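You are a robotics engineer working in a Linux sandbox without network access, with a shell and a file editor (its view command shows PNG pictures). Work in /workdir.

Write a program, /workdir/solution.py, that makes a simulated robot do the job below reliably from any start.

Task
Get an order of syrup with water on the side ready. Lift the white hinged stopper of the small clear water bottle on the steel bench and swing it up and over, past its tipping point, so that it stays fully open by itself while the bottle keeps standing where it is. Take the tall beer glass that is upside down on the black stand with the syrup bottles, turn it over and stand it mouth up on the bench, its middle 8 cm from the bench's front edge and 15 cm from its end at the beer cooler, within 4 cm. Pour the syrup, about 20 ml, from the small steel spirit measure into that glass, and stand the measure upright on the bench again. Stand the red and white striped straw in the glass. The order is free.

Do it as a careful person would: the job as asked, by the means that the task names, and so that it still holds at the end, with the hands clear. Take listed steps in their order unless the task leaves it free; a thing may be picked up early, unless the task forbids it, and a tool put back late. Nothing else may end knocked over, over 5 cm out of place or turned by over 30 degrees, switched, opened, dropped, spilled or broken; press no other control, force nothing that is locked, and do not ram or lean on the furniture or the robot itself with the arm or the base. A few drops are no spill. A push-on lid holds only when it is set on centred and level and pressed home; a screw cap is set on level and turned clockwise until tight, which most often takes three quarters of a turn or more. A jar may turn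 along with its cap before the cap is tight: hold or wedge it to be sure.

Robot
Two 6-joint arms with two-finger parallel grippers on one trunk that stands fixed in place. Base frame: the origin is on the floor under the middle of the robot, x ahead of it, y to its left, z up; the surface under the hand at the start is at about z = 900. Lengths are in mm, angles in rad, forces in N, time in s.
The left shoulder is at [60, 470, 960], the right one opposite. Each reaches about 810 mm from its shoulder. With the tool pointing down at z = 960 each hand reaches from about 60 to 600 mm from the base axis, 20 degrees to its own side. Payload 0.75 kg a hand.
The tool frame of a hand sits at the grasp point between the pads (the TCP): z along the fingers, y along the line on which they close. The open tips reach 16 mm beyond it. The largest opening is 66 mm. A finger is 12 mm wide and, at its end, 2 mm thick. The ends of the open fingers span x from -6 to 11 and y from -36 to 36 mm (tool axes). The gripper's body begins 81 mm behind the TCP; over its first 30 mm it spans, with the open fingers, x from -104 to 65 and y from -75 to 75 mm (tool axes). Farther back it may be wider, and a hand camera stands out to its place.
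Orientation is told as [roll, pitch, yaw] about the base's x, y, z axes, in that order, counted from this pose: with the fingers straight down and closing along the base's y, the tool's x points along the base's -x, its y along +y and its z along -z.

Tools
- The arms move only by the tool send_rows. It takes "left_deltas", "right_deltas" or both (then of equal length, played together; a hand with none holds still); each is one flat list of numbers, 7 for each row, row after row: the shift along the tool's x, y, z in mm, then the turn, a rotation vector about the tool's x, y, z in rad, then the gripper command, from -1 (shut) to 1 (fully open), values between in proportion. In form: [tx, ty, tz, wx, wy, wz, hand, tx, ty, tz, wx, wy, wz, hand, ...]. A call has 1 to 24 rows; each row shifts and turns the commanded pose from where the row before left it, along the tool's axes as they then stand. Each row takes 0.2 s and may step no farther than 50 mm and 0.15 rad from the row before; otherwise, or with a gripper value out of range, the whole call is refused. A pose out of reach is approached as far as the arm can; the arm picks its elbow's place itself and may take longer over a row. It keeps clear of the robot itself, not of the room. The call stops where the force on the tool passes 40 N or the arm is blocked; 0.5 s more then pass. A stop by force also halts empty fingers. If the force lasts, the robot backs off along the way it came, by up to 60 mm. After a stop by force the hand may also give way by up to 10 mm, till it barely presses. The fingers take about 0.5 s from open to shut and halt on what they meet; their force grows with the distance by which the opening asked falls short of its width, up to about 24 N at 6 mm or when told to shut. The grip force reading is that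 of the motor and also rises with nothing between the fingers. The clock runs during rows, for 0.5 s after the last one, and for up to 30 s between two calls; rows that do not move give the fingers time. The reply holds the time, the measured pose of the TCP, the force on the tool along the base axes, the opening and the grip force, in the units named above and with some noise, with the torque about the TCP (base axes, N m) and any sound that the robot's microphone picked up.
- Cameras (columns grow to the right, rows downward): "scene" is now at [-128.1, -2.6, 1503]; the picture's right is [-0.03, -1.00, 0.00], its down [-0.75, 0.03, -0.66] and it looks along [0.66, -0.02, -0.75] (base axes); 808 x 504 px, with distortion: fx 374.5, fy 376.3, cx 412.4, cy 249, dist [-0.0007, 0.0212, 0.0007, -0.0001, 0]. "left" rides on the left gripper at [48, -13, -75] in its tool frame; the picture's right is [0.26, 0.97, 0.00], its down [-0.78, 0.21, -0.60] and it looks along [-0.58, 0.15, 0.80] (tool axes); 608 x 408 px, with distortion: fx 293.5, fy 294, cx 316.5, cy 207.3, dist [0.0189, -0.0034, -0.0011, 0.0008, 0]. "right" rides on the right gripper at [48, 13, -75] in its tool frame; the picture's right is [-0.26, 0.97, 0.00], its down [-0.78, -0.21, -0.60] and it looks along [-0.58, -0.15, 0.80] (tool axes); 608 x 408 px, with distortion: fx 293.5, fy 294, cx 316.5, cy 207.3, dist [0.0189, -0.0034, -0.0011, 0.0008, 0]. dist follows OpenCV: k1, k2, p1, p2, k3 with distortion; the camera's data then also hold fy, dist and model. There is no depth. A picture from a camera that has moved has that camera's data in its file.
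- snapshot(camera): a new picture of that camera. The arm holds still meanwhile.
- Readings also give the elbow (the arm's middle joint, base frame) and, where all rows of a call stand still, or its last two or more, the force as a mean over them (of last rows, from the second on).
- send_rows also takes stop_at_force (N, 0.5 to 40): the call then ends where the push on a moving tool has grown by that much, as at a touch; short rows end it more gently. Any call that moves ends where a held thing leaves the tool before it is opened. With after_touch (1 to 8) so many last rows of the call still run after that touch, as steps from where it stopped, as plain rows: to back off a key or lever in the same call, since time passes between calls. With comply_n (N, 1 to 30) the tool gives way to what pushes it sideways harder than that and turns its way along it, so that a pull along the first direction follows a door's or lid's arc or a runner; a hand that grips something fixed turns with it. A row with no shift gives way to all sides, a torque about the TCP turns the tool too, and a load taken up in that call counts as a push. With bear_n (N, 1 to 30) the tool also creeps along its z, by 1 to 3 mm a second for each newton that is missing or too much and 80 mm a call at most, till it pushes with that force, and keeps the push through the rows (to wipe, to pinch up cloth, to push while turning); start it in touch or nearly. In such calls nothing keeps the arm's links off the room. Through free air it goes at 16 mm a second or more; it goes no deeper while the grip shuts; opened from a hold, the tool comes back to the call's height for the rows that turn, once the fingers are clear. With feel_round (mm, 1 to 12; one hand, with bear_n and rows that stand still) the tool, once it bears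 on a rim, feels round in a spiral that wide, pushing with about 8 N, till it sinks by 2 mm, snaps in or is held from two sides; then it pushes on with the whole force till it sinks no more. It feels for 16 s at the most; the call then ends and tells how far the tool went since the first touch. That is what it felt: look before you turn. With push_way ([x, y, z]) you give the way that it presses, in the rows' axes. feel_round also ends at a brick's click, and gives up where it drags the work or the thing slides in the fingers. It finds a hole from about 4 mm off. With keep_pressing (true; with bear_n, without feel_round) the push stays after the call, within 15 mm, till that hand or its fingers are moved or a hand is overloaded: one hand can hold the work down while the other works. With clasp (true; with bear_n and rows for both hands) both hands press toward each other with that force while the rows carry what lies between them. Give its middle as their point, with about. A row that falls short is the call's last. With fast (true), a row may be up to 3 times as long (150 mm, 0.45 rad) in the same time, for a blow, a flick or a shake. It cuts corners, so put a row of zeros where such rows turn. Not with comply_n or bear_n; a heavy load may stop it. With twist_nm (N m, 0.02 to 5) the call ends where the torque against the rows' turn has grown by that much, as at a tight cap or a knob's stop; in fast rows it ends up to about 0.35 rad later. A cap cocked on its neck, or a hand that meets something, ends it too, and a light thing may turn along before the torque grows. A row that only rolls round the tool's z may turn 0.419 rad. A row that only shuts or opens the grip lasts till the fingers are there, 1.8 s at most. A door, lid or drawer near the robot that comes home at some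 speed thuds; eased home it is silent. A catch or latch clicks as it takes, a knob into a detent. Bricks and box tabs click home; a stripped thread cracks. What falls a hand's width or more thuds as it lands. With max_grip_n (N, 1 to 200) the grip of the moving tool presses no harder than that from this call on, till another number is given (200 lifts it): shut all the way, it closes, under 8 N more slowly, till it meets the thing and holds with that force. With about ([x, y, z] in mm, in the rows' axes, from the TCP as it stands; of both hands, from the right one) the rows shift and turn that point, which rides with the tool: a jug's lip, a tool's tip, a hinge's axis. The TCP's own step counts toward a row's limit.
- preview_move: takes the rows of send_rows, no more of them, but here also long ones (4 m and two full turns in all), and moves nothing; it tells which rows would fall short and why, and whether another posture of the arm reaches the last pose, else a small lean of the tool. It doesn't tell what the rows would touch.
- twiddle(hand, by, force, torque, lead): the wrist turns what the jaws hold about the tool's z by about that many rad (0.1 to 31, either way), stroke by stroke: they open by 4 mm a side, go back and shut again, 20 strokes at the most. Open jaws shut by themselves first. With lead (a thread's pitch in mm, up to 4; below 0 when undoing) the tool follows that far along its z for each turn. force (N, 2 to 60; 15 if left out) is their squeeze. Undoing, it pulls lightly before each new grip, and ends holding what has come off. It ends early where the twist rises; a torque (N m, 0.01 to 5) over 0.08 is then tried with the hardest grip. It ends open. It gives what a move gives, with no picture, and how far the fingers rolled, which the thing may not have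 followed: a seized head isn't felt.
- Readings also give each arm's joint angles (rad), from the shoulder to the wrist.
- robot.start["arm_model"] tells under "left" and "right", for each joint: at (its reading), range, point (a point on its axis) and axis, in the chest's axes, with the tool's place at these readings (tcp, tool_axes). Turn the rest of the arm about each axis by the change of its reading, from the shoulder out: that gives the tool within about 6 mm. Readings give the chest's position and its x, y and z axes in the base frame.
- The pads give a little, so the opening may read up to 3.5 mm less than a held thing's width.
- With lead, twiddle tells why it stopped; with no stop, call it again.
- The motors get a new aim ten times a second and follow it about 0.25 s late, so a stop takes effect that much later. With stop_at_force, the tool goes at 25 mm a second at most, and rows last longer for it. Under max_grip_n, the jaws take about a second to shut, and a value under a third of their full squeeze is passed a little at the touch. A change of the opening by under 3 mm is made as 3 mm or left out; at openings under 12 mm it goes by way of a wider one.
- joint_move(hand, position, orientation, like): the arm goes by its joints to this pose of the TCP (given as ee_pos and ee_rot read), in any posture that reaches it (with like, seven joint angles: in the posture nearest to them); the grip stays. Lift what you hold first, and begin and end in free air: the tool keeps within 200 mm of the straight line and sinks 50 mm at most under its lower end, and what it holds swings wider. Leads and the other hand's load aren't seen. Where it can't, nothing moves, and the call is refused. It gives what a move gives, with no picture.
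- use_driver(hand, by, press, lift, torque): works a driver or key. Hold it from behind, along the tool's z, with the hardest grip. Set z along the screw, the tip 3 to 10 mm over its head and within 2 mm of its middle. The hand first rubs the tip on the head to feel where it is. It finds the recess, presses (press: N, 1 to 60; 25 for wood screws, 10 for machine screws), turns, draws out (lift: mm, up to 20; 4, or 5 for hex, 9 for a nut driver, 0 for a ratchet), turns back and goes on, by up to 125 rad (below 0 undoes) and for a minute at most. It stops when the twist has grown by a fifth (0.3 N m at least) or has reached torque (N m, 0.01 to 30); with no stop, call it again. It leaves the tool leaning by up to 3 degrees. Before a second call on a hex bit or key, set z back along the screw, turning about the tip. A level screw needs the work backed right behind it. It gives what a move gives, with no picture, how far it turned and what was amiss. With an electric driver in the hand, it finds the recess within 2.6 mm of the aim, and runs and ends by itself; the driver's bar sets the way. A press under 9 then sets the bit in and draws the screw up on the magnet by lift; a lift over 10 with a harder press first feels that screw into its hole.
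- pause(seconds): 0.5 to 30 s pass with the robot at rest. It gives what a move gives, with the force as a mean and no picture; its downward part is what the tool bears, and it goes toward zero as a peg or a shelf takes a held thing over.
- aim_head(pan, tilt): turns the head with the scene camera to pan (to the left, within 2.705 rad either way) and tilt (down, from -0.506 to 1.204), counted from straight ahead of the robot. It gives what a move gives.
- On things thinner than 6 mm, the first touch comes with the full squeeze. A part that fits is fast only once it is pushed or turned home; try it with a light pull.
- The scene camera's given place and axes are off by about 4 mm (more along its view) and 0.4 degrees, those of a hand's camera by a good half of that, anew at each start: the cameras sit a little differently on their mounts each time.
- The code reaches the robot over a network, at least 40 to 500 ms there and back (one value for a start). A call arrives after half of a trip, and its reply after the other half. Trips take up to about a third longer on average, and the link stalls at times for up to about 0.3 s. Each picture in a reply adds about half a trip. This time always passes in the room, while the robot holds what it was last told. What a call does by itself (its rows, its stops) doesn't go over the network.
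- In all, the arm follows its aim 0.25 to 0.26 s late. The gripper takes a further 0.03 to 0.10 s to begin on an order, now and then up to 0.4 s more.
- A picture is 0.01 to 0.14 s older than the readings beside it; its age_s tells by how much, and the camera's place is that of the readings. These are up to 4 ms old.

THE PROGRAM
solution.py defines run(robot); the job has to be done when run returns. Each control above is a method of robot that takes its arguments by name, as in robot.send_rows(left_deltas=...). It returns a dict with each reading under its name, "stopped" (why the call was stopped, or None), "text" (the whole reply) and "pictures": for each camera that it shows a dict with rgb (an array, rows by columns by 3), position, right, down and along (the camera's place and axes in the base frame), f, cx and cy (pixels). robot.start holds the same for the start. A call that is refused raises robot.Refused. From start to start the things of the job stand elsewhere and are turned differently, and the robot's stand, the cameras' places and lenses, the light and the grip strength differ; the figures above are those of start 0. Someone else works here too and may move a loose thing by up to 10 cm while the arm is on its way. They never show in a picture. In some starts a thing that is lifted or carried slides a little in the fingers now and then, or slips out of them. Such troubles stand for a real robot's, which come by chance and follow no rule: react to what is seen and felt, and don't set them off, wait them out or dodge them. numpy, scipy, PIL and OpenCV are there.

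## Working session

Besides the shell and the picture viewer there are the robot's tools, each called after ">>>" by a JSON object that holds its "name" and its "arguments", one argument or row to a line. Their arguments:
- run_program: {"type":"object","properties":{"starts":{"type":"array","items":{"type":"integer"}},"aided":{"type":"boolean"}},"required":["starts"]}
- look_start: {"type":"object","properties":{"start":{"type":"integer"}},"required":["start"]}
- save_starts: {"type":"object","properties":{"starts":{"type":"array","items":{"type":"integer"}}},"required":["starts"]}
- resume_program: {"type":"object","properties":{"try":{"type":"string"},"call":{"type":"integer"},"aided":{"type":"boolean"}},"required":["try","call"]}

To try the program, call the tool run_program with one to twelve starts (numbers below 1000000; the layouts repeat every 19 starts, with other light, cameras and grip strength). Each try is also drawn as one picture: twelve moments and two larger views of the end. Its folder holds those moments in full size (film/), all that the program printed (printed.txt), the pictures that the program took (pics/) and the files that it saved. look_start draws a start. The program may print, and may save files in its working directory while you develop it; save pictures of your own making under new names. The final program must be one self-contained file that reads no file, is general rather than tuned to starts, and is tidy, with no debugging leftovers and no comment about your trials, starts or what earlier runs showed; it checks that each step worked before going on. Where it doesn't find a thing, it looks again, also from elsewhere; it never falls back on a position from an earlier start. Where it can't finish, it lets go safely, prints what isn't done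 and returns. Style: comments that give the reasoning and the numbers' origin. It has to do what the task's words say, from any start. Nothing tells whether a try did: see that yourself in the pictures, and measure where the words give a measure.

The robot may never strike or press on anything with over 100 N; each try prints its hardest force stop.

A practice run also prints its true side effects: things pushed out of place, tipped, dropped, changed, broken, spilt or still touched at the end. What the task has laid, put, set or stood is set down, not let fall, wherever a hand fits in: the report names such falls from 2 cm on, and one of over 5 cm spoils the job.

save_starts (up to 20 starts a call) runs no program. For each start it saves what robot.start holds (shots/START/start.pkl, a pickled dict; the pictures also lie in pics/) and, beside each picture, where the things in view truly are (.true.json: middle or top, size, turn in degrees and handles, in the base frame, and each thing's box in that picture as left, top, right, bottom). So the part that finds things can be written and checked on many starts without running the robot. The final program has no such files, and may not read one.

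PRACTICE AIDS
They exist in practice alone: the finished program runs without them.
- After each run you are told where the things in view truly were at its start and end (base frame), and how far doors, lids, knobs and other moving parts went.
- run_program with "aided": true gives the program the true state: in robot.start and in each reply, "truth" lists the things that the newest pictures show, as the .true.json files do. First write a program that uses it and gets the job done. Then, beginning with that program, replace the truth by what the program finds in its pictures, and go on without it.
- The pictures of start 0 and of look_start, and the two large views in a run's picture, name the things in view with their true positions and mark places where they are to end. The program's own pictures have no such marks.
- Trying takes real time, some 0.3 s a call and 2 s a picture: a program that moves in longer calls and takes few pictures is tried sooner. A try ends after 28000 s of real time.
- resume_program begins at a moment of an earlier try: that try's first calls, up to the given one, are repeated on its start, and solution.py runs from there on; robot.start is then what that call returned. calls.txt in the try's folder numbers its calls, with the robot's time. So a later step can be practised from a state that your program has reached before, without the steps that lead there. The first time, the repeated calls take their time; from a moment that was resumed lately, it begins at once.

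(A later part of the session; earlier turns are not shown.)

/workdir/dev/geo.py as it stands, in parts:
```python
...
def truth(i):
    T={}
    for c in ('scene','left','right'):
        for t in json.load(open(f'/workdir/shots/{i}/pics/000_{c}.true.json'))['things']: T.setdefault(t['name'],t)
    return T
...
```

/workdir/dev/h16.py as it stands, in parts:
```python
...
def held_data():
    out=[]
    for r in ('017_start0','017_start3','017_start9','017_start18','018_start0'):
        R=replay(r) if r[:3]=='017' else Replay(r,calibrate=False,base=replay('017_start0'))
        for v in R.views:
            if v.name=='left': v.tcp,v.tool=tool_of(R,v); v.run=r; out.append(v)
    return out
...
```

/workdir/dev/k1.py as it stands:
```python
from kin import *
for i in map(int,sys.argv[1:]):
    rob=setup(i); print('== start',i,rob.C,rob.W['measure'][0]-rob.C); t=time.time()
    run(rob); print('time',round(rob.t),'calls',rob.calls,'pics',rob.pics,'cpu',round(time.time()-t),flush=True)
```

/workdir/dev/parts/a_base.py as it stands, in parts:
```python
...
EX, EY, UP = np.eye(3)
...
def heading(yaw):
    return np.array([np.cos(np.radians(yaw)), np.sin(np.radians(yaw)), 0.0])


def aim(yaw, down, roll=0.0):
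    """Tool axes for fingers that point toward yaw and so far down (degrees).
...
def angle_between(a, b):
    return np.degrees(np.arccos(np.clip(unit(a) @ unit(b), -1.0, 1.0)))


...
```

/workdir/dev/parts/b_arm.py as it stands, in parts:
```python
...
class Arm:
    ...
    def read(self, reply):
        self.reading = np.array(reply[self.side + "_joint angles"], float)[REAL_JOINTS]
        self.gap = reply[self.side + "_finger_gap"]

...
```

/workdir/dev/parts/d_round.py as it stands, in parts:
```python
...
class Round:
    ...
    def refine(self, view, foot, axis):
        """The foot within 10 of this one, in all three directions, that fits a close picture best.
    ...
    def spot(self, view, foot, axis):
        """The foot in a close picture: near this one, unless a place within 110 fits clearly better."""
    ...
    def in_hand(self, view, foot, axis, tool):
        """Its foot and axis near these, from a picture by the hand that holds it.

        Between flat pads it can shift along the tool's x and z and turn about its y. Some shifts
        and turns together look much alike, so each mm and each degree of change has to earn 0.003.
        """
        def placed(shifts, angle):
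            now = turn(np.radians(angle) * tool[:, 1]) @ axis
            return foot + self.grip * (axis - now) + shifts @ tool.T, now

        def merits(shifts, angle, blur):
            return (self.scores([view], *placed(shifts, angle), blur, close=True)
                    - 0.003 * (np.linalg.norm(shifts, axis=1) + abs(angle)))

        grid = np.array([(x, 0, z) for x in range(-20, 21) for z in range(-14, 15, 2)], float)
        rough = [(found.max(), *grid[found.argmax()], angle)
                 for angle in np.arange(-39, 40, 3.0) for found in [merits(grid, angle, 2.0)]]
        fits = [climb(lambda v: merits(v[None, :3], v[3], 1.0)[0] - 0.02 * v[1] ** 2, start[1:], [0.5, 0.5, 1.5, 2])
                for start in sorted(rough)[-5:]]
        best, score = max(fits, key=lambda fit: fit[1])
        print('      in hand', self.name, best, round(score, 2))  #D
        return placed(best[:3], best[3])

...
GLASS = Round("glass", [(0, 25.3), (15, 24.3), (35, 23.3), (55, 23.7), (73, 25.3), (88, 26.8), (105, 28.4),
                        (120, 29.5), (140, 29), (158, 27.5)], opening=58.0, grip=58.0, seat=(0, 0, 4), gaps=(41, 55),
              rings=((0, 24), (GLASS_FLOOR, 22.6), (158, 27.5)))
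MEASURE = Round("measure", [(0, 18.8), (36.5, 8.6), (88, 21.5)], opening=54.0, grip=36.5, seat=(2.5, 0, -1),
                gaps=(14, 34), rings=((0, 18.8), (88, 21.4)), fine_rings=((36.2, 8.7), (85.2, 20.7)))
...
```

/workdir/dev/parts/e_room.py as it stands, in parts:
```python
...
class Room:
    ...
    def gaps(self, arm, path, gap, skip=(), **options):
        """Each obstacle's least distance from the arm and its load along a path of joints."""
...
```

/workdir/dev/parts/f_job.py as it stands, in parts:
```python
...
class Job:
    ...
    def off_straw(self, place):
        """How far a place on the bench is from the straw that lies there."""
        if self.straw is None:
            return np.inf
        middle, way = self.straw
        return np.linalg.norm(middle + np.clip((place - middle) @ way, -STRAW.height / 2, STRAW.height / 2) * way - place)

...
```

View /workdir/pics/a.png

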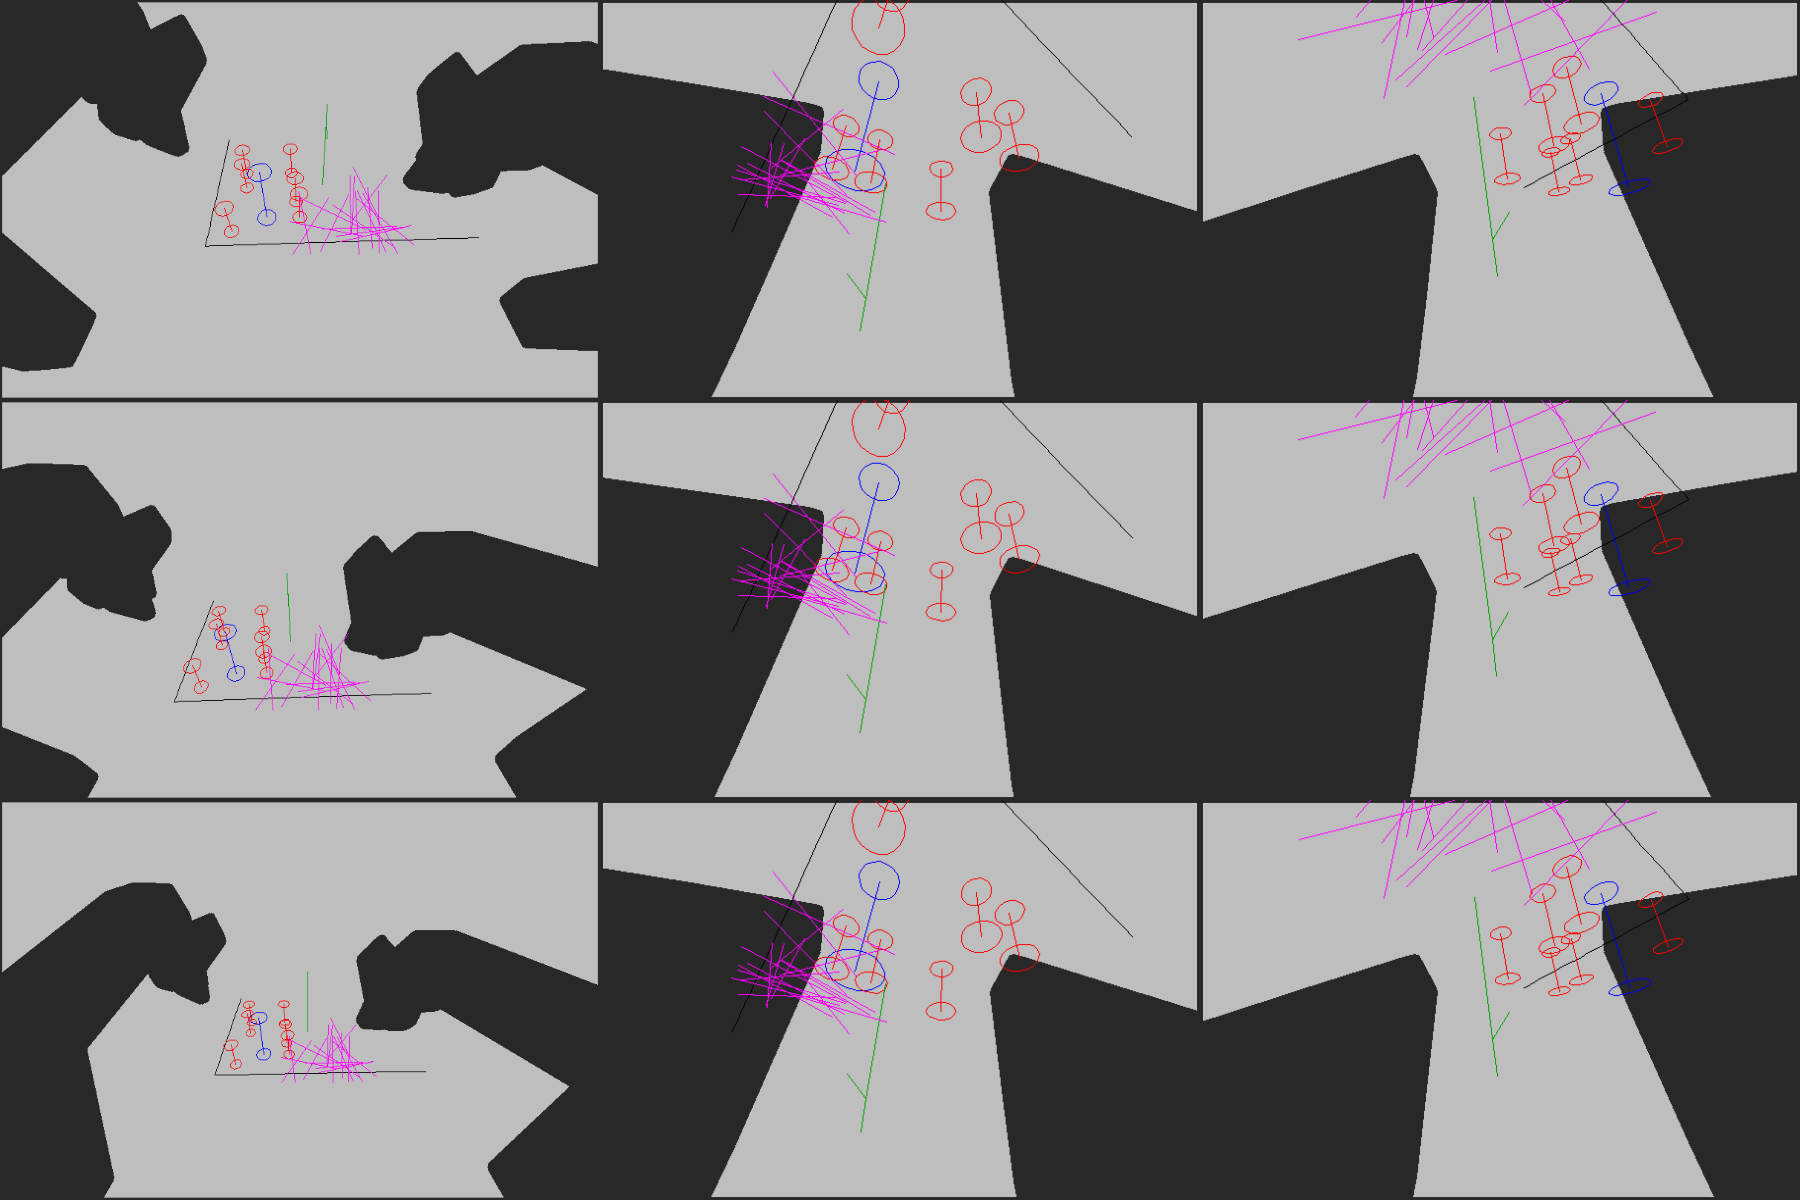

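```bash
cd /workdir/dev; sed -i 's|^LOOKOUT = .*|LOOKOUT = {"left": ((60, -10, 280), -70, 68, 0), "right": ((-5, -460, 245), 68, 48, 0)}|' parts/f_job.py; (python3 k1.py 0 1 2 3 4 5 6 7 8 9 > /tmp/ka.txt 2>&1 &  python3 k1.py 10 11 12 13 14 15 16 17 18 > /tmp/kb.txt 2>&1; wait); cat /tmp/ka.txt /tmp/kb.txt | grep -e == -e plan -e Break -e Giv -e "Not done" -e ready -e "^time" -e Error -e "stand at" -e " pour " -e "glass yaw"| sed -e 's/   plan //; s/ merit//; s/ on the bench//; s/the //' | tr '\n' '|' | sed 's/==/\n==/g' | tr -s ' '; echo; cat /tmp/ka.txt /tmp/kb.txt | grep travel | awk '{print $3,$4}' | sort | uniq -c
```

```text
== start 0 [260. 240. 900.] [ 241. -217. 0.]|push stopper 30.0|hold bottle 28.4|take measure 11.5|stand measure 12.0| stand at [185. -85. 0.] -20|take glass 5.7| glass yaw 50.0|stand glass 19.1| stand at [ 80. -150. 0.] 15|take measure 30.0|pour 13.4| pour -90 -45|stand measure 22.4| stand at [184.99 -85.01 0. ] -90.00023350999388|take straw 17.9| straw plan right [-0.86 0.52 -0. ] 15|put straw in 24.8|look at [ 340. 90. 1090.] 29.4|The order is ready.|time 425 calls 200 pics 57 cpu 14|
== start 1 [260. 290. 900.] [201. -95. 0.]|push stopper 30.0|hold bottle 30.0|take glass 7.1| glass yaw 54.99999999999999|stand glass 19.1| stand at [ 80. -150. 0.] 15|take measure 30.0|pour 13.1| pour -90 -45|stand measure 22.2| stand at [201. -95. 0.] -80.00035567031942|take straw 27.0| straw plan right [-0.98 0.19 0. ] 15|put straw in 24.8|look at [ 340. 140. 1090.] 29.4|The order is ready.|time 383 calls 174 pics 52 cpu 9|
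== start 2 [260. 340. 900.] [ 181. -109. 0.]|push stopper 30.0|hold bottle 30.0|take glass 7.1| glass yaw 54.99999999999999|stand glass 19.1| stand at [ 80. -150. 0.] 15|take measure 30.0|pour 13.1| pour -70 -45|stand measure 22.1| stand at [ 181. -109. 0.] -80|take straw 27.0| straw plan right [-0.21 0.98 0. ] 15|put straw in 24.8|look at [ 340. 190. 1090.] 29.4|The order is ready.|time 386 calls 175 pics 52 cpu 8|
== start 3 [310. 340. 900.] [225. -79. 0.]|push stopper 28.0|hold bottle 30.0|take glass 5.8| glass yaw 54.99999999999999|stand glass 22.7| stand at [ 80. -150. 0.] 15|take measure 20.6|pour 13.4| pour -50 -45|stand measure 21.7| stand at [185. -85. 0.] -60|take straw 27.0| straw plan right [-0.99 0.12 -0. ] 15|put straw in 24.1|look at [ 390. 190. 1090.] 29.2|The order is ready.|time 379 calls 171 pics 52 cpu 8|
== start 4 [260. 290. 900.] [ 175. -147. 0.]|push stopper 30.0|hold bottle 30.0|take glass 7.1| glass yaw 54.99999999999999|stand glass 19.1| stand at [ 80. -150. 0.] 15|take measure 14.7|pour 13.1| pour -90 -45|stand measure 21.6| stand at [185. -85. 0.] -80|take straw 27.0| straw plan right [-0.98 -0.21 -0. ] 15|put straw in 24.8|look at [ 340. 140. 1090.] 29.4|The order is ready.|time 376 calls 171 pics 52 cpu 9|
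== start 5 [260. 290. 900.] [ 78. -226. 0.]|push stopper 30.0|hold bottle 30.0|take measure 30.0|stand measure 28.3| stand at [185. -85. 0.] -80|take glass 5.7| glass yaw 50.0|stand glass 19.1| stand at [ 80. -150. 0.] 15|take measure 30.0|pour 13.4| pour -90 -45|stand measure 22.5| stand at [184.98 -84.98 0. ] -90.0077571916069|take straw 27.0| straw plan right [ 0.98 -0.19 0. ] 15|put straw in 24.8|look at [ 340. 140. 1090.] 29.4|The order is ready.|time 417 calls 194 pics 57 cpu 13|
== start 6 [260. 290. 900.] [ 226. -146. 0.]|push stopper 30.0|hold bottle 30.0|take glass 7.4| glass yaw 59.99999999999999|stand glass 19.1| stand at [ 80. -150. 0.] 15|take measure 18.7|pour 13.1| pour -70 -45|stand measure 21.7| stand at [185. -85. 0.] -60.00040716924978|take straw 27.0| straw plan right [-0.99 -0.14 -0. ] 15|put straw in 24.8|look at [ 340. 140. 1090.] 29.4|The order is ready.|time 378 calls 171 pics 52 cpu 9|
== start 7 [260. 340. 900.] [ 103. -240. 0.]|push stopper 30.0|hold bottle 30.0|take glass 7.4| glass yaw 59.99999999999999|stand glass 19.1| stand at [ 80. -150. 0.] 15|take measure 26.7|pour 12.9| pour 10 45|stand measure 18.9| stand at [ 103. -240. 0.] 29.994844623006223|take straw 27.0| straw plan right [-0.97 -0.22 0. ] 15|put straw in 24.8|look at [ 340. 190. 1090.] 29.4|The order is ready.|time 386 calls 173 pics 52 cpu 9|
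== start 8 [310. 290. 900.] [ 192. -217. 0.]|push stopper 30.0|hold bottle 30.0|take measure 30.0|stand measure 29.7| stand at [185. -85. 0.] -70.00002294547122|take glass 5.7| glass yaw 50.0|stand glass 22.7| stand at [ 80. -150. 0.] 15|take measure 30.0|pour 13.4| pour -90 -45|stand measure 22.4| stand at [184.99 -84.98 0. ] -90.00683874566563|take straw 27.0| straw plan right [-0.68 -0.73 0. ] 15|put straw in 24.8|look at [ 390. 140. 1090.] 29.6|The order is ready.|time 406 calls 191 pics 57 cpu 11|
== start 9 [310. 290. 900.] [ 153. -225. 0.]|push stopper 30.0|hold bottle 30.0|take measure 30.0|stand measure 29.3| stand at [185. -85. 0.] -80|take glass 5.7| glass yaw 50.0|stand glass 22.7| stand at [ 80. -150. 0.] 15|take measure 30.0|pour 13.4| pour -90 -45|stand measure 22.5| stand at [184.99 -84.99 0. ] -90.00479365490091|take straw 27.0| straw plan right [-0.78 -0.63 0. ] 15|put straw in 24.8|look at [ 390. 140. 1090.] 29.6|The order is ready.|time 408 calls 192 pics 57 cpu 11|
== start 10 [260. 290. 900.] [176. -96. 0.]|push stopper 30.0|hold bottle 30.0|take glass 5.7| glass yaw 50.0|stand glass 19.1| stand at [ 80. -150. 0.] 15|take measure 30.0|pour 13.4| pour -90 -45|stand measure 22.4| stand at [176. -96. 0.] -89.99999510937471|take straw 27.0| straw plan right [-0.1 0.99 0. ] 15|put straw in 24.8|look at [ 340. 140. 1090.] 29.4|The order is ready.|time 387 calls 176 pics 52 cpu 9|
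== start 11 [360. 290. 900.] [ 197. -115. 0.]|push stopper 26.0|hold bottle 30.0|take glass 7.1| glass yaw 54.99999999999999|stand glass 29.5| stand at [ 80. -150. 0.] 15|take measure 25.2|pour 13.4| pour -70 -45|stand measure 22.5| stand at [ 197. -115. 0.] -70.00011789995105|take straw 21.8| straw plan right [-0.78 0.63 -0. ] 0|put straw in 14.0|look at [ 440. 140. 1090.] 29.6|The order is ready.|time 373 calls 169 pics 52 cpu 8|
== start 12 [310. 290. 900.] [156. -99. 0.]|push stopper 30.0|hold bottle 30.0|take glass 5.7| glass yaw 50.0|stand glass 22.7| stand at [ 80. -150. 0.] 15|take measure 28.1|pour 13.1| pour -90 -45|stand measure 21.9| stand at [156. -99. 0.] -100|take straw 27.0| straw plan right [-0.88 0.47 0. ] 15|put straw in 24.9|look at [ 390. 140. 1090.] 29.6|The order is ready.|time 380 calls 174 pics 52 cpu 8|
== start 13 [360. 290. 900.] [208. -91. 0.]|push stopper 26.0|hold bottle 30.0|take glass 7.1| glass yaw 54.99999999999999|stand glass 29.5| stand at [ 80. -150. 0.] 15|take measure 30.0|pour 13.1| pour -70 -45|stand measure 22.2| stand at [208. -91. 0.] -60|take straw 27.0| straw plan right [-0.54 -0.84 0. ] 15|put straw in 24.6|look at [ 440. 140. 1090.] 29.6|The order is ready.|time 367 calls 168 pics 52 cpu 8|
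== start 14 [260. 240. 900.] [ 206. -106. 0.]|push stopper 30.0|hold bottle 28.4|take glass 7.4| glass yaw 59.99999999999999|stand glass 19.1| stand at [ 80. -150. 0.] 15|take measure 30.0|pour 13.4| pour -70 -45|stand measure 22.5| stand at [ 206. -106. 0.] -70.00029437318781|take straw 27.0| straw plan right [-0.96 -0.28 0. ] 15|put straw in 24.8|look at [ 340. 90. 1090.] 29.4|The order is ready.|time 380 calls 173 pics 52 cpu 8|
== start 15 [260. 290. 900.] [ 200. -218. 0.]|push stopper 30.0|hold bottle 30.0|take measure 29.8|stand measure 29.7| stand at [185. -85. 0.] -70.0000733393402|take glass 5.7| glass yaw 50.0|stand glass 19.1| stand at [ 80. -150. 0.] 15|take measure 30.0|pour 13.4| pour -90 -45|stand measure 22.4| stand at [185. -84.97 0. ] -90.00773815775787|take straw 27.0| straw plan right [-0.24 -0.97 -0. ] 15|put straw in 24.8|look at [ 340. 140. 1090.] 29.4|The order is ready.|time 419 calls 197 pics 57 cpu 11|
== start 16 [260. 290. 900.] [ 227. -179. 0.]|push stopper 30.0|hold bottle 30.0|take measure 29.5|stand measure 29.2| stand at [185. -85. 0.] -9.999917571056635|take glass 5.7| glass yaw 50.0|stand glass 19.1| stand at [ 80. -150. 0.] 15|take measure 30.0|pour 13.4| pour -90 -45|stand measure 22.4| stand at [184.99 -85.01 0. ] -90.00104653582139|take straw 27.0| straw plan right [ 0. -1. 0.] 15|put straw in 24.8|look at [ 340. 140. 1090.] 29.4|The order is ready.|time 416 calls 198 pics 57 cpu 12|
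== start 17 [260. 290. 900.] [ 169. -217. 0.]|push stopper 30.0|hold bottle 30.0|take measure 30.0|stand measure 29.3| stand at [185. -85. 0.] -80|take glass 5.7| glass yaw 50.0|stand glass 19.1| stand at [ 80. -150. 0.] 15|take measure 30.0|pour 13.4| pour -90 -45|stand measure 22.4| stand at [184.99 -84.98 0. ] -90.00626892887223|take straw 27.0| straw plan right [-0.99 0.12 -0. ] 15|put straw in 24.8|look at [ 340. 140. 1090.] 29.4|The order is ready.|time 420 calls 195 pics 57 cpu 12|
== start 18 [360. 290. 900.] [ 232. -136. 0.]|push stopper 26.0|hold bottle 30.0|take measure 30.0|stand measure 28.9| stand at [185. -85. 0.] -5.788595480067833e-06|take glass 5.7| glass yaw 50.0|stand glass 29.5| stand at [ 80. -150. 0.] 15|take measure 30.0|pour 13.4| pour -90 -45|stand measure 22.3| stand at [184.97 -85.02 0. ] -90.00588901374229|take straw 27.0| straw plan right [-0.99 0.1 0. ] 15|put straw in 24.7|look at [ 440. 140. 1090.] 29.6|The order is ready.|time 410 calls 193 pics 57 cpu 12|
    435 1 30.0
     32 2 30.0
     92 3 30.0
```

```bash
cd /workdir/dev; cat off.py h5.py | head -30; cat > h17.py <<'E'
from h16 import *
D=held_data(); rng=np.random.default_rng(0); prior={}
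for v in D:
    for th,nm,h in ((MEASURE,'spirit measure',44),(GLASS,'tall beer glass',79)):
        t=v.truth.get(nm)
        if not t: continue
        c=v.tool.T@(np.array(t['centre'],float)-v.tcp)
        if th.gaps[0]<v.gap<th.gaps[1] and np.linalg.norm(c)<35 and v.tag in('glass','syrup','resumed'):
            if th is MEASURE: ax=aim(0,36).T@UP; f=-38*ax
            else: ax=aim(0,-4).T@-UP; f=-58*ax
            t0=time.time(); F,A=th.in_hand(v,v.tcp+v.tool@f,v.tool@ax,v.tool)
            print(v.run,v.file,v.gap,'tilt %.1f true'%angle_between(A,UP),t['tilt'],'centre err',F+h*A-t['centre'],'%.1fs'%(time.time()-t0),flush=True)
        ax=UP if t['tilt']<90 else -UP; foot=np.array(t['centre'],float)-h*ax
        loc=v.tool.T@(foot+th.grip*ax-v.tcp)
        if len(sys.argv)>1 and v.gap>50 and 35<loc[2]<100 and np.hypot(*loc[:2])<20 and t['tilt'] in (0,1,179,180) and (th is MEASURE or ax[2]<0):
            f,s=th.refine(v,foot,ax); f,s=th.refine(v,f,ax); t0=time.time()
            print(v.run,v.file,th.name,'dist %.0f'%loc[2],[round(np.linalg.norm(th.spot(v,f+d*heading(rng.uniform(0,360)),ax)-f),1) for d in (3,20,40,90)],'%.1fs'%((time.time()-t0)/4),flush=True)
E
rm -f /tmp/rp_017*; timeout 570 python3 h17.py 2>&1 | grep -v match
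```

```text
# offline harness
import glob,pickle,sys,time
src=''.join(open(f).read() for f in sorted(glob.glob('/workdir/dev/parts/*.py')))
exec(compile(src,'solution','exec'))
from geo import start,truth,loadpic,crop
from PIL import Image
np.set_printoptions(precision=2,suppress=True,linewidth=200)
class Fake:
    Refused=RuntimeError
    def __init__(s,i): s.start=start(i)
def corner_of(i):
    bx,by,_=truth(i%19)['steel work bench']['top']; return np.array([bx-360,by+750,900.])
from ov import *
np.set_printoptions(precision=2,suppress=True,linewidth=200)
def tool_of(R,v):
    a=R.arms[v.name]; return a.chain(v.joints+a.offset)[:2]
def data():
    out=[]
    for r in ('0','3','9','18'):
        R=replay('017_start'+r)
        for v in R.views:
            t=v.truth.get('spirit measure')
            if v.name=='left' and t and t['tilt']<3:
                p,T=tool_of(R,v); c=np.array(t['centre'],float)
                if np.linalg.norm(c-p)<62 and v.gap<60: v.tcp,v.tool=p,T; v.run=r; out.append(v)
    return out
if __name__=='__main__':
    ims=[]
    for v in data():
        c=np.array(v.truth['spirit measure']['centre'],float); foot=c-44*UP
      in hand measure [-2.7   0.45 -1.5  -0.48] 0.33
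017_start0 099_left.png 24.6 tilt 0.6 true 1 centre err [ 0.73 -2.77  2.32] 1.2s
      in hand glass [-0.28  0.12  1.29 -0.22] 0.61
017_start0 130_left.png 46.4 tilt 179.2 true 179 centre err [ 5.13 -1.29  2.29] 1.1s
      in hand glass [-0.21  0.24  1.26 -0.12] 0.51
017_start0 136_left.png 46.4 tilt 0.2 true 0 centre err [ 1.1  -0.62  0.04] 1.1s
      in hand glass [-1.97 -0.18  3.42  0.41] 0.52
017_start3 095_left.png 47.7 tilt 179.5 true 180 centre err [ 8.42 -4.8   0.62] 1.1s
      in hand glass [-1.29 -0.11  3.25  0.26] 0.51
017_start3 102_left.png 47.4 tilt 0.4 true 0 centre err [ 6.5  -4.44 -1.36] 1.1s
      in hand measure [ 0.63 -0.48 -0.94  0.67] 0.28
017_start3 139_left.png 22.6 tilt 0.4 true 0 centre err [ 6.89 -4.08 -1.32] 1.2s
      in hand measure [ 0.71 -0.37 -1.06  1.28] 0.33
017_start3 143_left.png 22.6 tilt 1.2 true 0 centre err [ 7.27 -2.95 -0.75] 1.2s
      in hand measure [ 0.83 -0.64 -1.11  0.17] 0.31
017_start3 146_left.png 22.6 tilt 29.6 true 30 centre err [ 6.61 -3.29 -0.09] 1.2s
      in hand measure [ 0.84 -0.64 -0.99  0.95] 0.34
017_start3 149_left.png 22.6 tilt 50.5 true 50 centre err [ 6.83 -2.44 -0.34] 1.2s
      in hand measure [ 1.   -0.31 -0.74  0.42] 0.36
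017_start3 152_left.png 22.3 tilt 69.3 true 69 centre err [ 7.35 -3.59 -0.38] 1.3s
      in hand measure [ 0.86 -0.2  -0.69  0.29] 0.25
017_start3 155_left.png 22.3 tilt 114.9 true 115 centre err [ 7.34 -4.27  0.06] 1.2s
      in hand measure [ 0.92 -0.21 -4.41  0.71] 0.35
017_start9 108_left.png 21.8 tilt 1.0 true 1 centre err [-7.26  4.19  0.15] 1.1s
      in hand glass [-1.42 -0.2   2.15  0.52] 0.5
017_start9 138_left.png 46.8 tilt 179.5 true 180 centre err [-9.18  4.85  2.01] 1.0s
      in hand glass [-1.86 -0.28  2.34  0.94] 0.48
017_start9 144_left.png 46.8 tilt 1.4 true 1 centre err [-7.6   4.48 -1.11] 1.0s
      in hand measure [-1.93 -0.16 -6.03 -0.04] 0.33
017_start9 178_left.png 23.8 tilt 0.3 true 0 centre err [-8.08  4.65  0.29] 1.1s
      in hand measure [-1.81  0.07 -6.4  -1.37] 0.25
017_start9 183_left.png 23.8 tilt 1.5 true 0 centre err [-7.24  4.84 -0.24] 1.0s
      in hand measure [-2.88  0.35  0.63  5.41] 0.32
017_start9 186_left.png 23.8 tilt 33.9 true 30 centre err [-6.14 -0.31 -5.01] 1.0s
      in hand measure [-1.84 -0.29 -6.23 -0.61] 0.29
017_start9 189_left.png 23.6 tilt 49.6 true 50 centre err [-8.71  5.64  0.46] 1.0s
      in hand measure [-1.91 -0.14 -5.88 -0.17] 0.3
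017_start9 192_left.png 23.6 tilt 69.8 true 70 centre err [-7.68  5.31 -0.45] 1.0s
      in hand measure [-1.95 -0.13 -5.97 -0.05] 0.32
017_start9 195_left.png 23.6 tilt 114.7 true 115 centre err [-6.97  5.23 -0.3 ] 1.1s
      in hand glass [-0.45  0.02  1.77 -0.59] 0.57
017_start18 101_left.png 46.9 tilt 179.6 true 180 centre err [-3.9   1.73 -0.05] 1.0s
      in hand glass [-0.94  0.08  2.08 -0.37] 0.46
017_start18 108_left.png 46.9 tilt 0.3 true 0 centre err [-1.72  1.19 -1.58] 1.0s
      in hand measure [ 1.55 -0.18 -5.19 -0.53] 0.25
017_start18 143_left.png 21.4 tilt 0.8 true 0 centre err [-2.58  4.71 -1.04] 1.0s
      in hand measure [ 1.86  0.64 -1.93 -6.3 ] 0.21
017_start18 150_left.png 21.4 tilt 6.7 true 0 centre err [-0.64  2.63 -2.25] 1.0s
      in hand measure [ 1.53 -0.02  0.17 -1.07] 0.25
017_start18 153_left.png 21.4 tilt 29.0 true 30 centre err [ 0.06  1.02 -3.44] 1.0s
      in hand measure [ 1.46  0.2   0.36 -0.2 ] 0.24
017_start18 156_left.png 21.3 tilt 49.3 true 50 centre err [ 1.25  2.65 -3.44] 1.1s
      in hand measure [ 1.83 -0.2  -5.61 -2.01] 0.3
017_start18 159_left.png 21.1 tilt 68.0 true 70 centre err [-3.07  2.22  1.24] 1.1s
      in hand measure [ 1.6   0.64 -0.37 -0.78] 0.19
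017_start18 162_left.png 21.1 tilt 114.2 true 115 centre err [ 1.57  3.07 -0.29] 1.1s
      in hand measure [ 9.29  0.4  -0.84 18.29] 0.37
018_start0 106_left.png 22.5 tilt 18.4 true 18 centre err [ 1.95 -1.66  1.44] 1.0s
      in hand measure [ 9.25  0.52 -0.83 18.22] 0.24
018_start0 110_left.png 22.5 tilt 16.6 true 16 centre err [ 2.38 -1.62  0.98] 1.1s
      in hand measure [ 9.25  0.41 -0.76 18.07] 0.32
018_start0 113_left.png 22.5 tilt 16.3 true 16 centre err [ 1.96 -2.4   0.86] 1.0s
      in hand measure [ 9.15  0.55 -0.81 18.24] 0.25
018_start0 116_left.png 22.5 tilt 16.7 true 17 centre err [ 3.32 -1.15  0.66] 1.1s
      in hand measure [ 9.27  0.41 -0.82 18.16] 0.32
018_start0 119_left.png 22.5 tilt 16.6 true 17 centre err [ 1.71 -2.16  1.39] 1.2s
      in hand measure [ 9.24  0.53 -0.87 18.31] 0.24
018_start0 122_left.png 22.5 tilt 16.9 true 17 centre err [ 3.06 -1.52  0.89] 1.1s
      in hand measure [ 9.29  0.41 -0.83 18.12] 0.32
018_start0 125_left.png 22.5 tilt 16.9 true 17 centre err [ 2.01 -2.39  1.  ] 1.2s
```

```bash
cd /workdir/dev; python3 - <<'E'
s=open('parts/d_round.py').read()
s=s.replace("print('      in hand', self.name, best, round(score, 2))  #D","print('      in hand', self.name, best, round(score, 2), round(merits(np.zeros((1, 3)), 0, 1.0)[0], 2))  #D")
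open('parts/d_round.py','w').write(s)
E
python3 build.py logger.py
```

```text
1873 lines
```

>>> {"name": "run_program", "arguments": {
  "starts": [0,100,101,102,103,104,105,106],
  "aided": true
}}

```text
start 0: the program ran to its end; ended at 853 s after 317 calls; force stops 0; side effects: beer glass broken; picture: runs/019_start0/film.png
truly, at the start (base frame, mm): swing stopper middle [448.0, -70.0, 1143.0], turned to 0.0 degrees (shut 0.0, open 125.0); tall beer glass middle [538.0, 401.0, 979.0], turned 75.0 degrees; steel work bench top [620.0, -510.0, 900.0], turned -90.0 degrees; spirit measure middle [501.0, 23.0, 944.0], turned -48.0 degrees; paper straw middle [313.0, -32.0, 903.0], turned -31.0 degrees; black steel stand middle [733.0, 570.0, 450.0], turned -90.0 degrees; water flow lever middle [435.0, 513.0, 1274.0], turned to 80.0 degrees (shut 0.0, open 90.0); faceted tumbler middle [396.0, 551.0, 1021.0], turned -80.0 degrees; paper towel middle [419.0, 588.0, 971.0], its own corners [[346.0, 725.0, 973.0], [346.0, 469.0, 947.0], [492.0, 462.0, 950.0], [492.0, 725.0, 974.0]], 96% lying open; drip tray grid middle [419.0, 601.0, 970.0], turned -90.0 degrees; syrup bottle cap middle [616.0, 381.0, 1206.0], turned -48.0 degrees; bar spoon middle [535.0, -410.0, 904.0], turned -90.0 degrees; peach syrup bottle middle [616.0, 381.0, 1058.0], turned -48.0 degrees; braided beer hose middle [402.0, 462.0, 768.0]; tongs middle [625.0, -486.0, 915.0], turned -90.0 degrees; bucket bail middle [356.0, 595.0, 771.0], turned to -0.0 degrees (shut 0.0, open 170.0)
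truly, at the end (base frame, mm): swing stopper middle [423.0, -71.0, 1088.0], turned to 125.0 degrees (shut 0.0, open 125.0); steel work bench top [620.0, -510.0, 900.0], turned -90.0 degrees; spirit measure middle [443.0, 155.0, 944.0], turned -46.0 degrees; paper straw middle [313.0, -32.0, 903.0], turned -31.0 degrees; black steel stand middle [733.0, 570.0, 450.0], turned -90.0 degrees; small water bottle middle [450.0, -71.0, 1023.0], turned -91.0 degrees; syrup bottle cap middle [616.0, 381.0, 1206.0], turned -48.0 degrees; card reader cancel key middle [555.0, 156.0, 925.0], slid to -0.0 (shut 0.0, open 2.0); card reader zero key middle [557.0, 140.0, 925.0], slid to -0.0 (shut 0.0, open 2.0); card reader seven key middle [571.0, 158.0, 928.0], slid to -0.0 (shut 0.0, open 2.0); card reader enter key middle [559.0, 123.0, 925.0], slid to -0.0 (shut 0.0, open 2.0); card reader eight key middle [573.0, 142.0, 928.0], slid to -0.0 (shut 0.0, open 2.0); chilled water tap handle middle [403.0, 548.0, 1339.0], turned to 0.0 degrees (shut 0.0, open 48.0); card reader four key middle [587.0, 161.0, 931.0], slid to -0.0 (shut 0.0, open 2.0); peach syrup bottle middle [616.0, 381.0, 1058.0], turned -48.0 degrees; faceted tumbler middle [396.0, 551.0, 1021.0], turned -80.0 degrees
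truly, parts that move: swing stopper turns from 0 (shut) to 125 (open) degrees: 0 at the start, 0 to 125 on the way, 125 at the end; water flow lever turns from 0 (shut) to 90 (open) degrees: 80 at the start, 80 to 80 on the way, 80 at the end; bucket bail turns from 0 (shut) to 170 (open) degrees: -0 at the start, -0 to -0 on the way, -0 at the end; chilled water tap handle turns from 0 (shut) to 48 (open) degrees: 0 at the start, 0 to 0 on the way, 0 at the end; beer tap handle turns from 0 (shut) to 48 (open) degrees: 0 at the start, 0 to 0 on the way, 0 at the end; card reader cancel key slides from 0 (shut) to 2 (open) mm: -0 at the start, -0 to -0 on the way, -0 at the end; card reader zero key slides from 0 (shut) to 2 (open) mm: -0 at the start, -0 to -0 on the way, -0 at the end; top drawer slides from 0 (shut) to 475 (open) mm: 0 at the start, 0 to 0 on the way, 0 at the end
    travel right 1 30.0 need 30
   see stopper 0.68
   see measure 0.61
   see glass 0.18
   see straw 0.91
   state 124.0 [ 449.3  -70.  1109. ] [-1.   -0.07  0.  ] [446. 153. 900.] [ 660.9  431.7 1058. ] False (array([313.64, -32.95, 903.  ]), array([-0.85,  0.53,  0.  ])) False False {'glass'}
      travel right 1 30.0 need 30
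   plan look at [482.  16. 960.] merit 26.4
      travel left 1 30.0 need 30
   see stopper 0.67
   see measure 0.61
   see glass 0.17
   see straw 0.9
   state 124.0 [ 449.3  -70.  1109. ] [-1.   -0.07  0.  ] [446. 153. 900.] [ 660.9  431.7 1058. ] False (array([314.08, -34.15, 903.  ]), array([-0.86,  0.52,  0.  ])) False False {'glass'}
      travel left 1 30.0 need 30
saved at call 294
STEP stand_glass 782.3
   freedom 30.0
      travel left 1 30.0 need 30
   first look [ 0.4 -0.4  0. ] 0.39
   plan take the glass merit -38.0
Breaking off stand_glass: there is no clear way to take the glass.
      travel left 1 30.0 need 30
   see stopper 0.68
   see measure 0.62
   see glass 0.21
   see straw 0.96
   state 124.0 [ 449.3  -70.  1109. ] [-1.   -0.07  0.  ] [446.4 153.  900. ] [ 661.3  431.3 1058. ] False (array([314.3, -33.2, 903. ]), array([-0.85,  0.53,  0.  ])) False False {'glass'}
   plan look at [392. 106. 960.] merit 29.5
      travel left 1 30.0 need 30
   see stopper 0.68
   see measure 0.61
   see glass 0.2
   see straw 0.92
   state 124.0 [ 449.3  -70.  1109. ] [-1.   -0.07  0.  ] [445.6 153.  900. ] [ 661.3  431.3 1058. ] False (array([314.07, -32.97, 903.  ]), array([-0.85,  0.53,  0.  ])) False False {'glass'}
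      travel left 1 30.0 need 30
   plan look at [ 372. -164.  940.] merit 29.5
      travel right 1 30.0 need 30
   see stopper 0.7
   see measure 0.61
   see glass 0.18
   see straw 0.91
   state 124.0 [ 449.3  -70.  1109. ] [-1.   -0.07  0.  ] [445.6 153.  900. ] [ 661.3  431.3 1058. ] False (array([313.87, -33.33, 903.  ]), array([-0.85,  0.53,  0.  ])) False False {'glass'}
      travel right 1 30.0 need 30
   plan look at [482.  16. 960.] merit 26.4
      travel left 1 30.0 need 30
   see stopper 0.68
   see measure 0.61
   see glass 0.18
   see straw 0.89
   state 124.0 [ 449.3  -71.5 1109. ] [-1.   -0.07  0.  ] [445.6 153.  900. ] [ 661.3  431.3 1058. ] False (array([313.28, -33.76, 903.  ]), array([-0.85,  0.52,  0.  ])) False False {'glass'}
      travel left 1 30.0 need 30
saved at call 317
Not done: the glass stands mouth up in its place; the syrup is in the glass; the straw stands in the glass.

start 100: the program ran to its end; ended at 581 s after 263 calls; force stops 0; side effects: none; picture: runs/019_start100/film.png
truly, at the start (base frame, mm): swing stopper middle [448.0, -20.0, 1143.0], turned to 0.0 degrees (shut 0.0, open 125.0); tall beer glass middle [538.0, 451.0, 979.0], turned 75.0 degrees; steel work bench top [620.0, -460.0, 900.0], turned -90.0 degrees; spirit measure middle [338.0, 64.0, 944.0], turned 94.0 degrees; paper straw middle [322.0, -163.0, 903.0], turned -11.0 degrees; black steel stand middle [733.0, 620.0, 450.0], turned -90.0 degrees; water flow lever middle [435.0, 563.0, 1274.0], turned to 80.0 degrees (shut 0.0, open 90.0); faceted tumbler middle [396.0, 601.0, 1021.0], turned -80.0 degrees; chilled water tap handle middle [403.0, 598.0, 1339.0], turned to 0.0 degrees (shut 0.0, open 48.0); paper towel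 middle [419.0, 638.0, 971.0], its own corners [[346.0, 775.0, 973.0], [346.0, 519.0, 947.0], [492.0, 512.0, 950.0], [492.0, 775.0, 974.0]], 96% lying open; drip tray grid middle [419.0, 651.0, 970.0], turned -90.0 degrees; syrup bottle cap middle [616.0, 431.0, 1206.0], turned -48.0 degrees; peach syrup bottle middle [616.0, 431.0, 1058.0], turned -48.0 degrees; bar spoon middle [535.0, -360.0, 904.0], turned -90.0 degrees; syrup bottle cap middle [701.0, 432.0, 1206.0], turned -28.0 degrees; braided beer hose middle [402.0, 512.0, 768.0]
truly, at the end (base frame, mm): swing stopper middle [423.0, -19.0, 1089.0], turned to 122.9 degrees (shut 0.0, open 125.0); tall beer glass middle [340.0, 137.0, 979.0], turned -10.0 degrees; spirit measure middle [448.0, 202.0, 944.0], turned 134.0 degrees; paper straw middle [322.0, -163.0, 903.0], turned -11.0 degrees; black steel stand middle [733.0, 620.0, 450.0], turned -90.0 degrees; small water bottle middle [450.0, -21.0, 1023.0], turned -93.0 degrees; syrup bottle cap middle [616.0, 431.0, 1206.0], turned -48.0 degrees; card reader cancel key middle [555.0, 206.0, 925.0], slid to -0.0 (shut 0.0, open 2.0); card reader zero key middle [557.0, 190.0, 925.0], slid to -0.0 (shut 0.0, open 2.0); chilled water tap handle middle [403.0, 598.0, 1339.0], turned to 0.0 degrees (shut 0.0, open 48.0); card reader seven key middle [571.0, 208.0, 928.0], slid to -0.0 (shut 0.0, open 2.0); card reader enter key middle [559.0, 173.0, 925.0], slid to -0.0 (shut 0.0, open 2.0); card reader eight key middle [573.0, 192.0, 928.0], slid to -0.0 (shut 0.0, open 2.0); faceted tumbler middle [396.0, 601.0, 1021.0], turned -80.0 degrees; peach syrup bottle middle [616.0, 431.0, 1058.0], turned -48.0 degrees; card reader four key middle [587.0, 211.0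, 931.0], slid to -0.0 (shut 0.0, open 2.0)
truly, parts that move: swing stopper turns from 0 (shut) to 125 (open) degrees: 0 at the start, 0 to 122.9 on the way, 122.9 at the end; water flow lever turns from 0 (shut) to 90 (open) degrees: 80 at the start, 80 to 80 on the way, 80 at the end; chilled water tap handle turns from 0 (shut) to 48 (open) degrees: 0 at the start, 0 to 0 on the way, 0 at the end; card reader cancel key slides from 0 (shut) to 2 (open) mm: -0 at the start, -0 to -0 on the way, -0 at the end; card reader zero key slides from 0 (shut) to 2 (open) mm: -0 at the start, -0 to -0 on the way, -0 at the end; card reader enter key slides from 0 (shut) to 2 (open) mm: -0 at the start, -0 to -0 on the way, -0 at the end; card reader seven key slides from 0 (shut) to 2 (open) mm: -0 at the start, -0 to -0 on the way, -0 at the end; top drawer slides from 0 (shut) to 475 (open) mm: 0 at the start, 0 to 0 on the way, 0 at the end
lan take the straw merit 27.0
   straw plan right [-0.98  0.19  0.  ] 15
      travel right 1 30.0 need 30
   straw again [ 2.13 -0.77  0.  ] [-0.98  0.19  0.  ] 0.77
   touch 0.0 -0.28 [ 0.1   0.06 -0.28] [-0.1, 3.6, 5.3]
   touch 4.0 -0.06 [ 0.51  0.91 -4.06] [0.5, 3.0, 5.0]
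   touch 8.0 -1.66 [ 0.54  0.31 -9.66] [2.0, 5.3, 5.5]
   touch 12.0 -0.41 [  0.57   0.16 -12.41] [1.0, 2.8, 6.9]
Breaking off stand_straw: the right hand felt no bench under it.
      travel right 1 30.0 need 30
   see stopper 0.73
   see measure 0.53
   see glass 0.48
   see straw 0.7
   state 124.0 [ 451.5  -16.4 1109. ] [-1.   -0.03  0.  ] [450.4 203.  900. ] [342.8 138.5 900. ] True (array([ 324.45, -162.14,  903.  ]), array([-0.98,  0.19,  0.  ])) False True set()
   shade 1.00 standing straw 0.06
saved at call 225
STEP stand_straw 505.0
   plan take the straw merit 27.0
   straw plan right [-0.98  0.19  0.  ] 15
      travel right 1 30.0 need 30
   straw again [ 2.78 -0.87  0.  ] [-0.98  0.19  0.  ] 0.77
   touch 0.0 0.18 [ 0.15 -0.09  0.18] [0.3, 4.2, 6.3]
   touch 4.0 -0.04 [ 0.29  0.27 -4.04] [0.7, 2.9, 6.7]
   touch 8.0 -0.55 [ 0.16 -0.23 -8.55] [0.9, 4.2, 7.2]
   touch 12.0 0.35 [  0.2   -0.2  -11.65] [0.7, 3.6, 7.6]
Breaking off stand_straw: the right hand felt no bench under it.
      travel right 1 30.0 need 30
   see stopper 0.72
   see measure 0.53
   see glass 0.47
   see straw 0.7
   state 124.0 [ 451.5  -16.4 1109. ] [-1.   -0.03  0.  ] [450. 203. 900.] [342.4 138.5 900. ] True (array([ 324.39, -162.22,  903.  ]), array([-0.98,  0.19,  0.  ])) False True set()
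   shade 0.99 standing straw 0.06
saved at call 244
STEP stand_straw 542.2
   plan take the straw merit 27.0
   straw plan right [-0.98  0.19  0.  ] 15
      travel right 1 30.0 need 30
   straw again [ 0.77 -0.14  0.  ] [-0.98  0.19  0.  ] 0.78
   touch 0.0 -0.02 [ 0.25 -0.39 -0.02] [1.4, 2.7, 7.2]
   touch 4.0 0.26 [ 0.08  0.53 -3.74] [1.3, 3.4, 7.1]
   touch 8.0 -0.97 [-0.72 -0.19 -8.97] [-0.5, 1.7, 5.5]
   touch 12.0 -0.06 [  0.05  -0.15 -12.06] [0.6, 3.3, 6.3]
Breaking off stand_straw: the right hand felt no bench under it.
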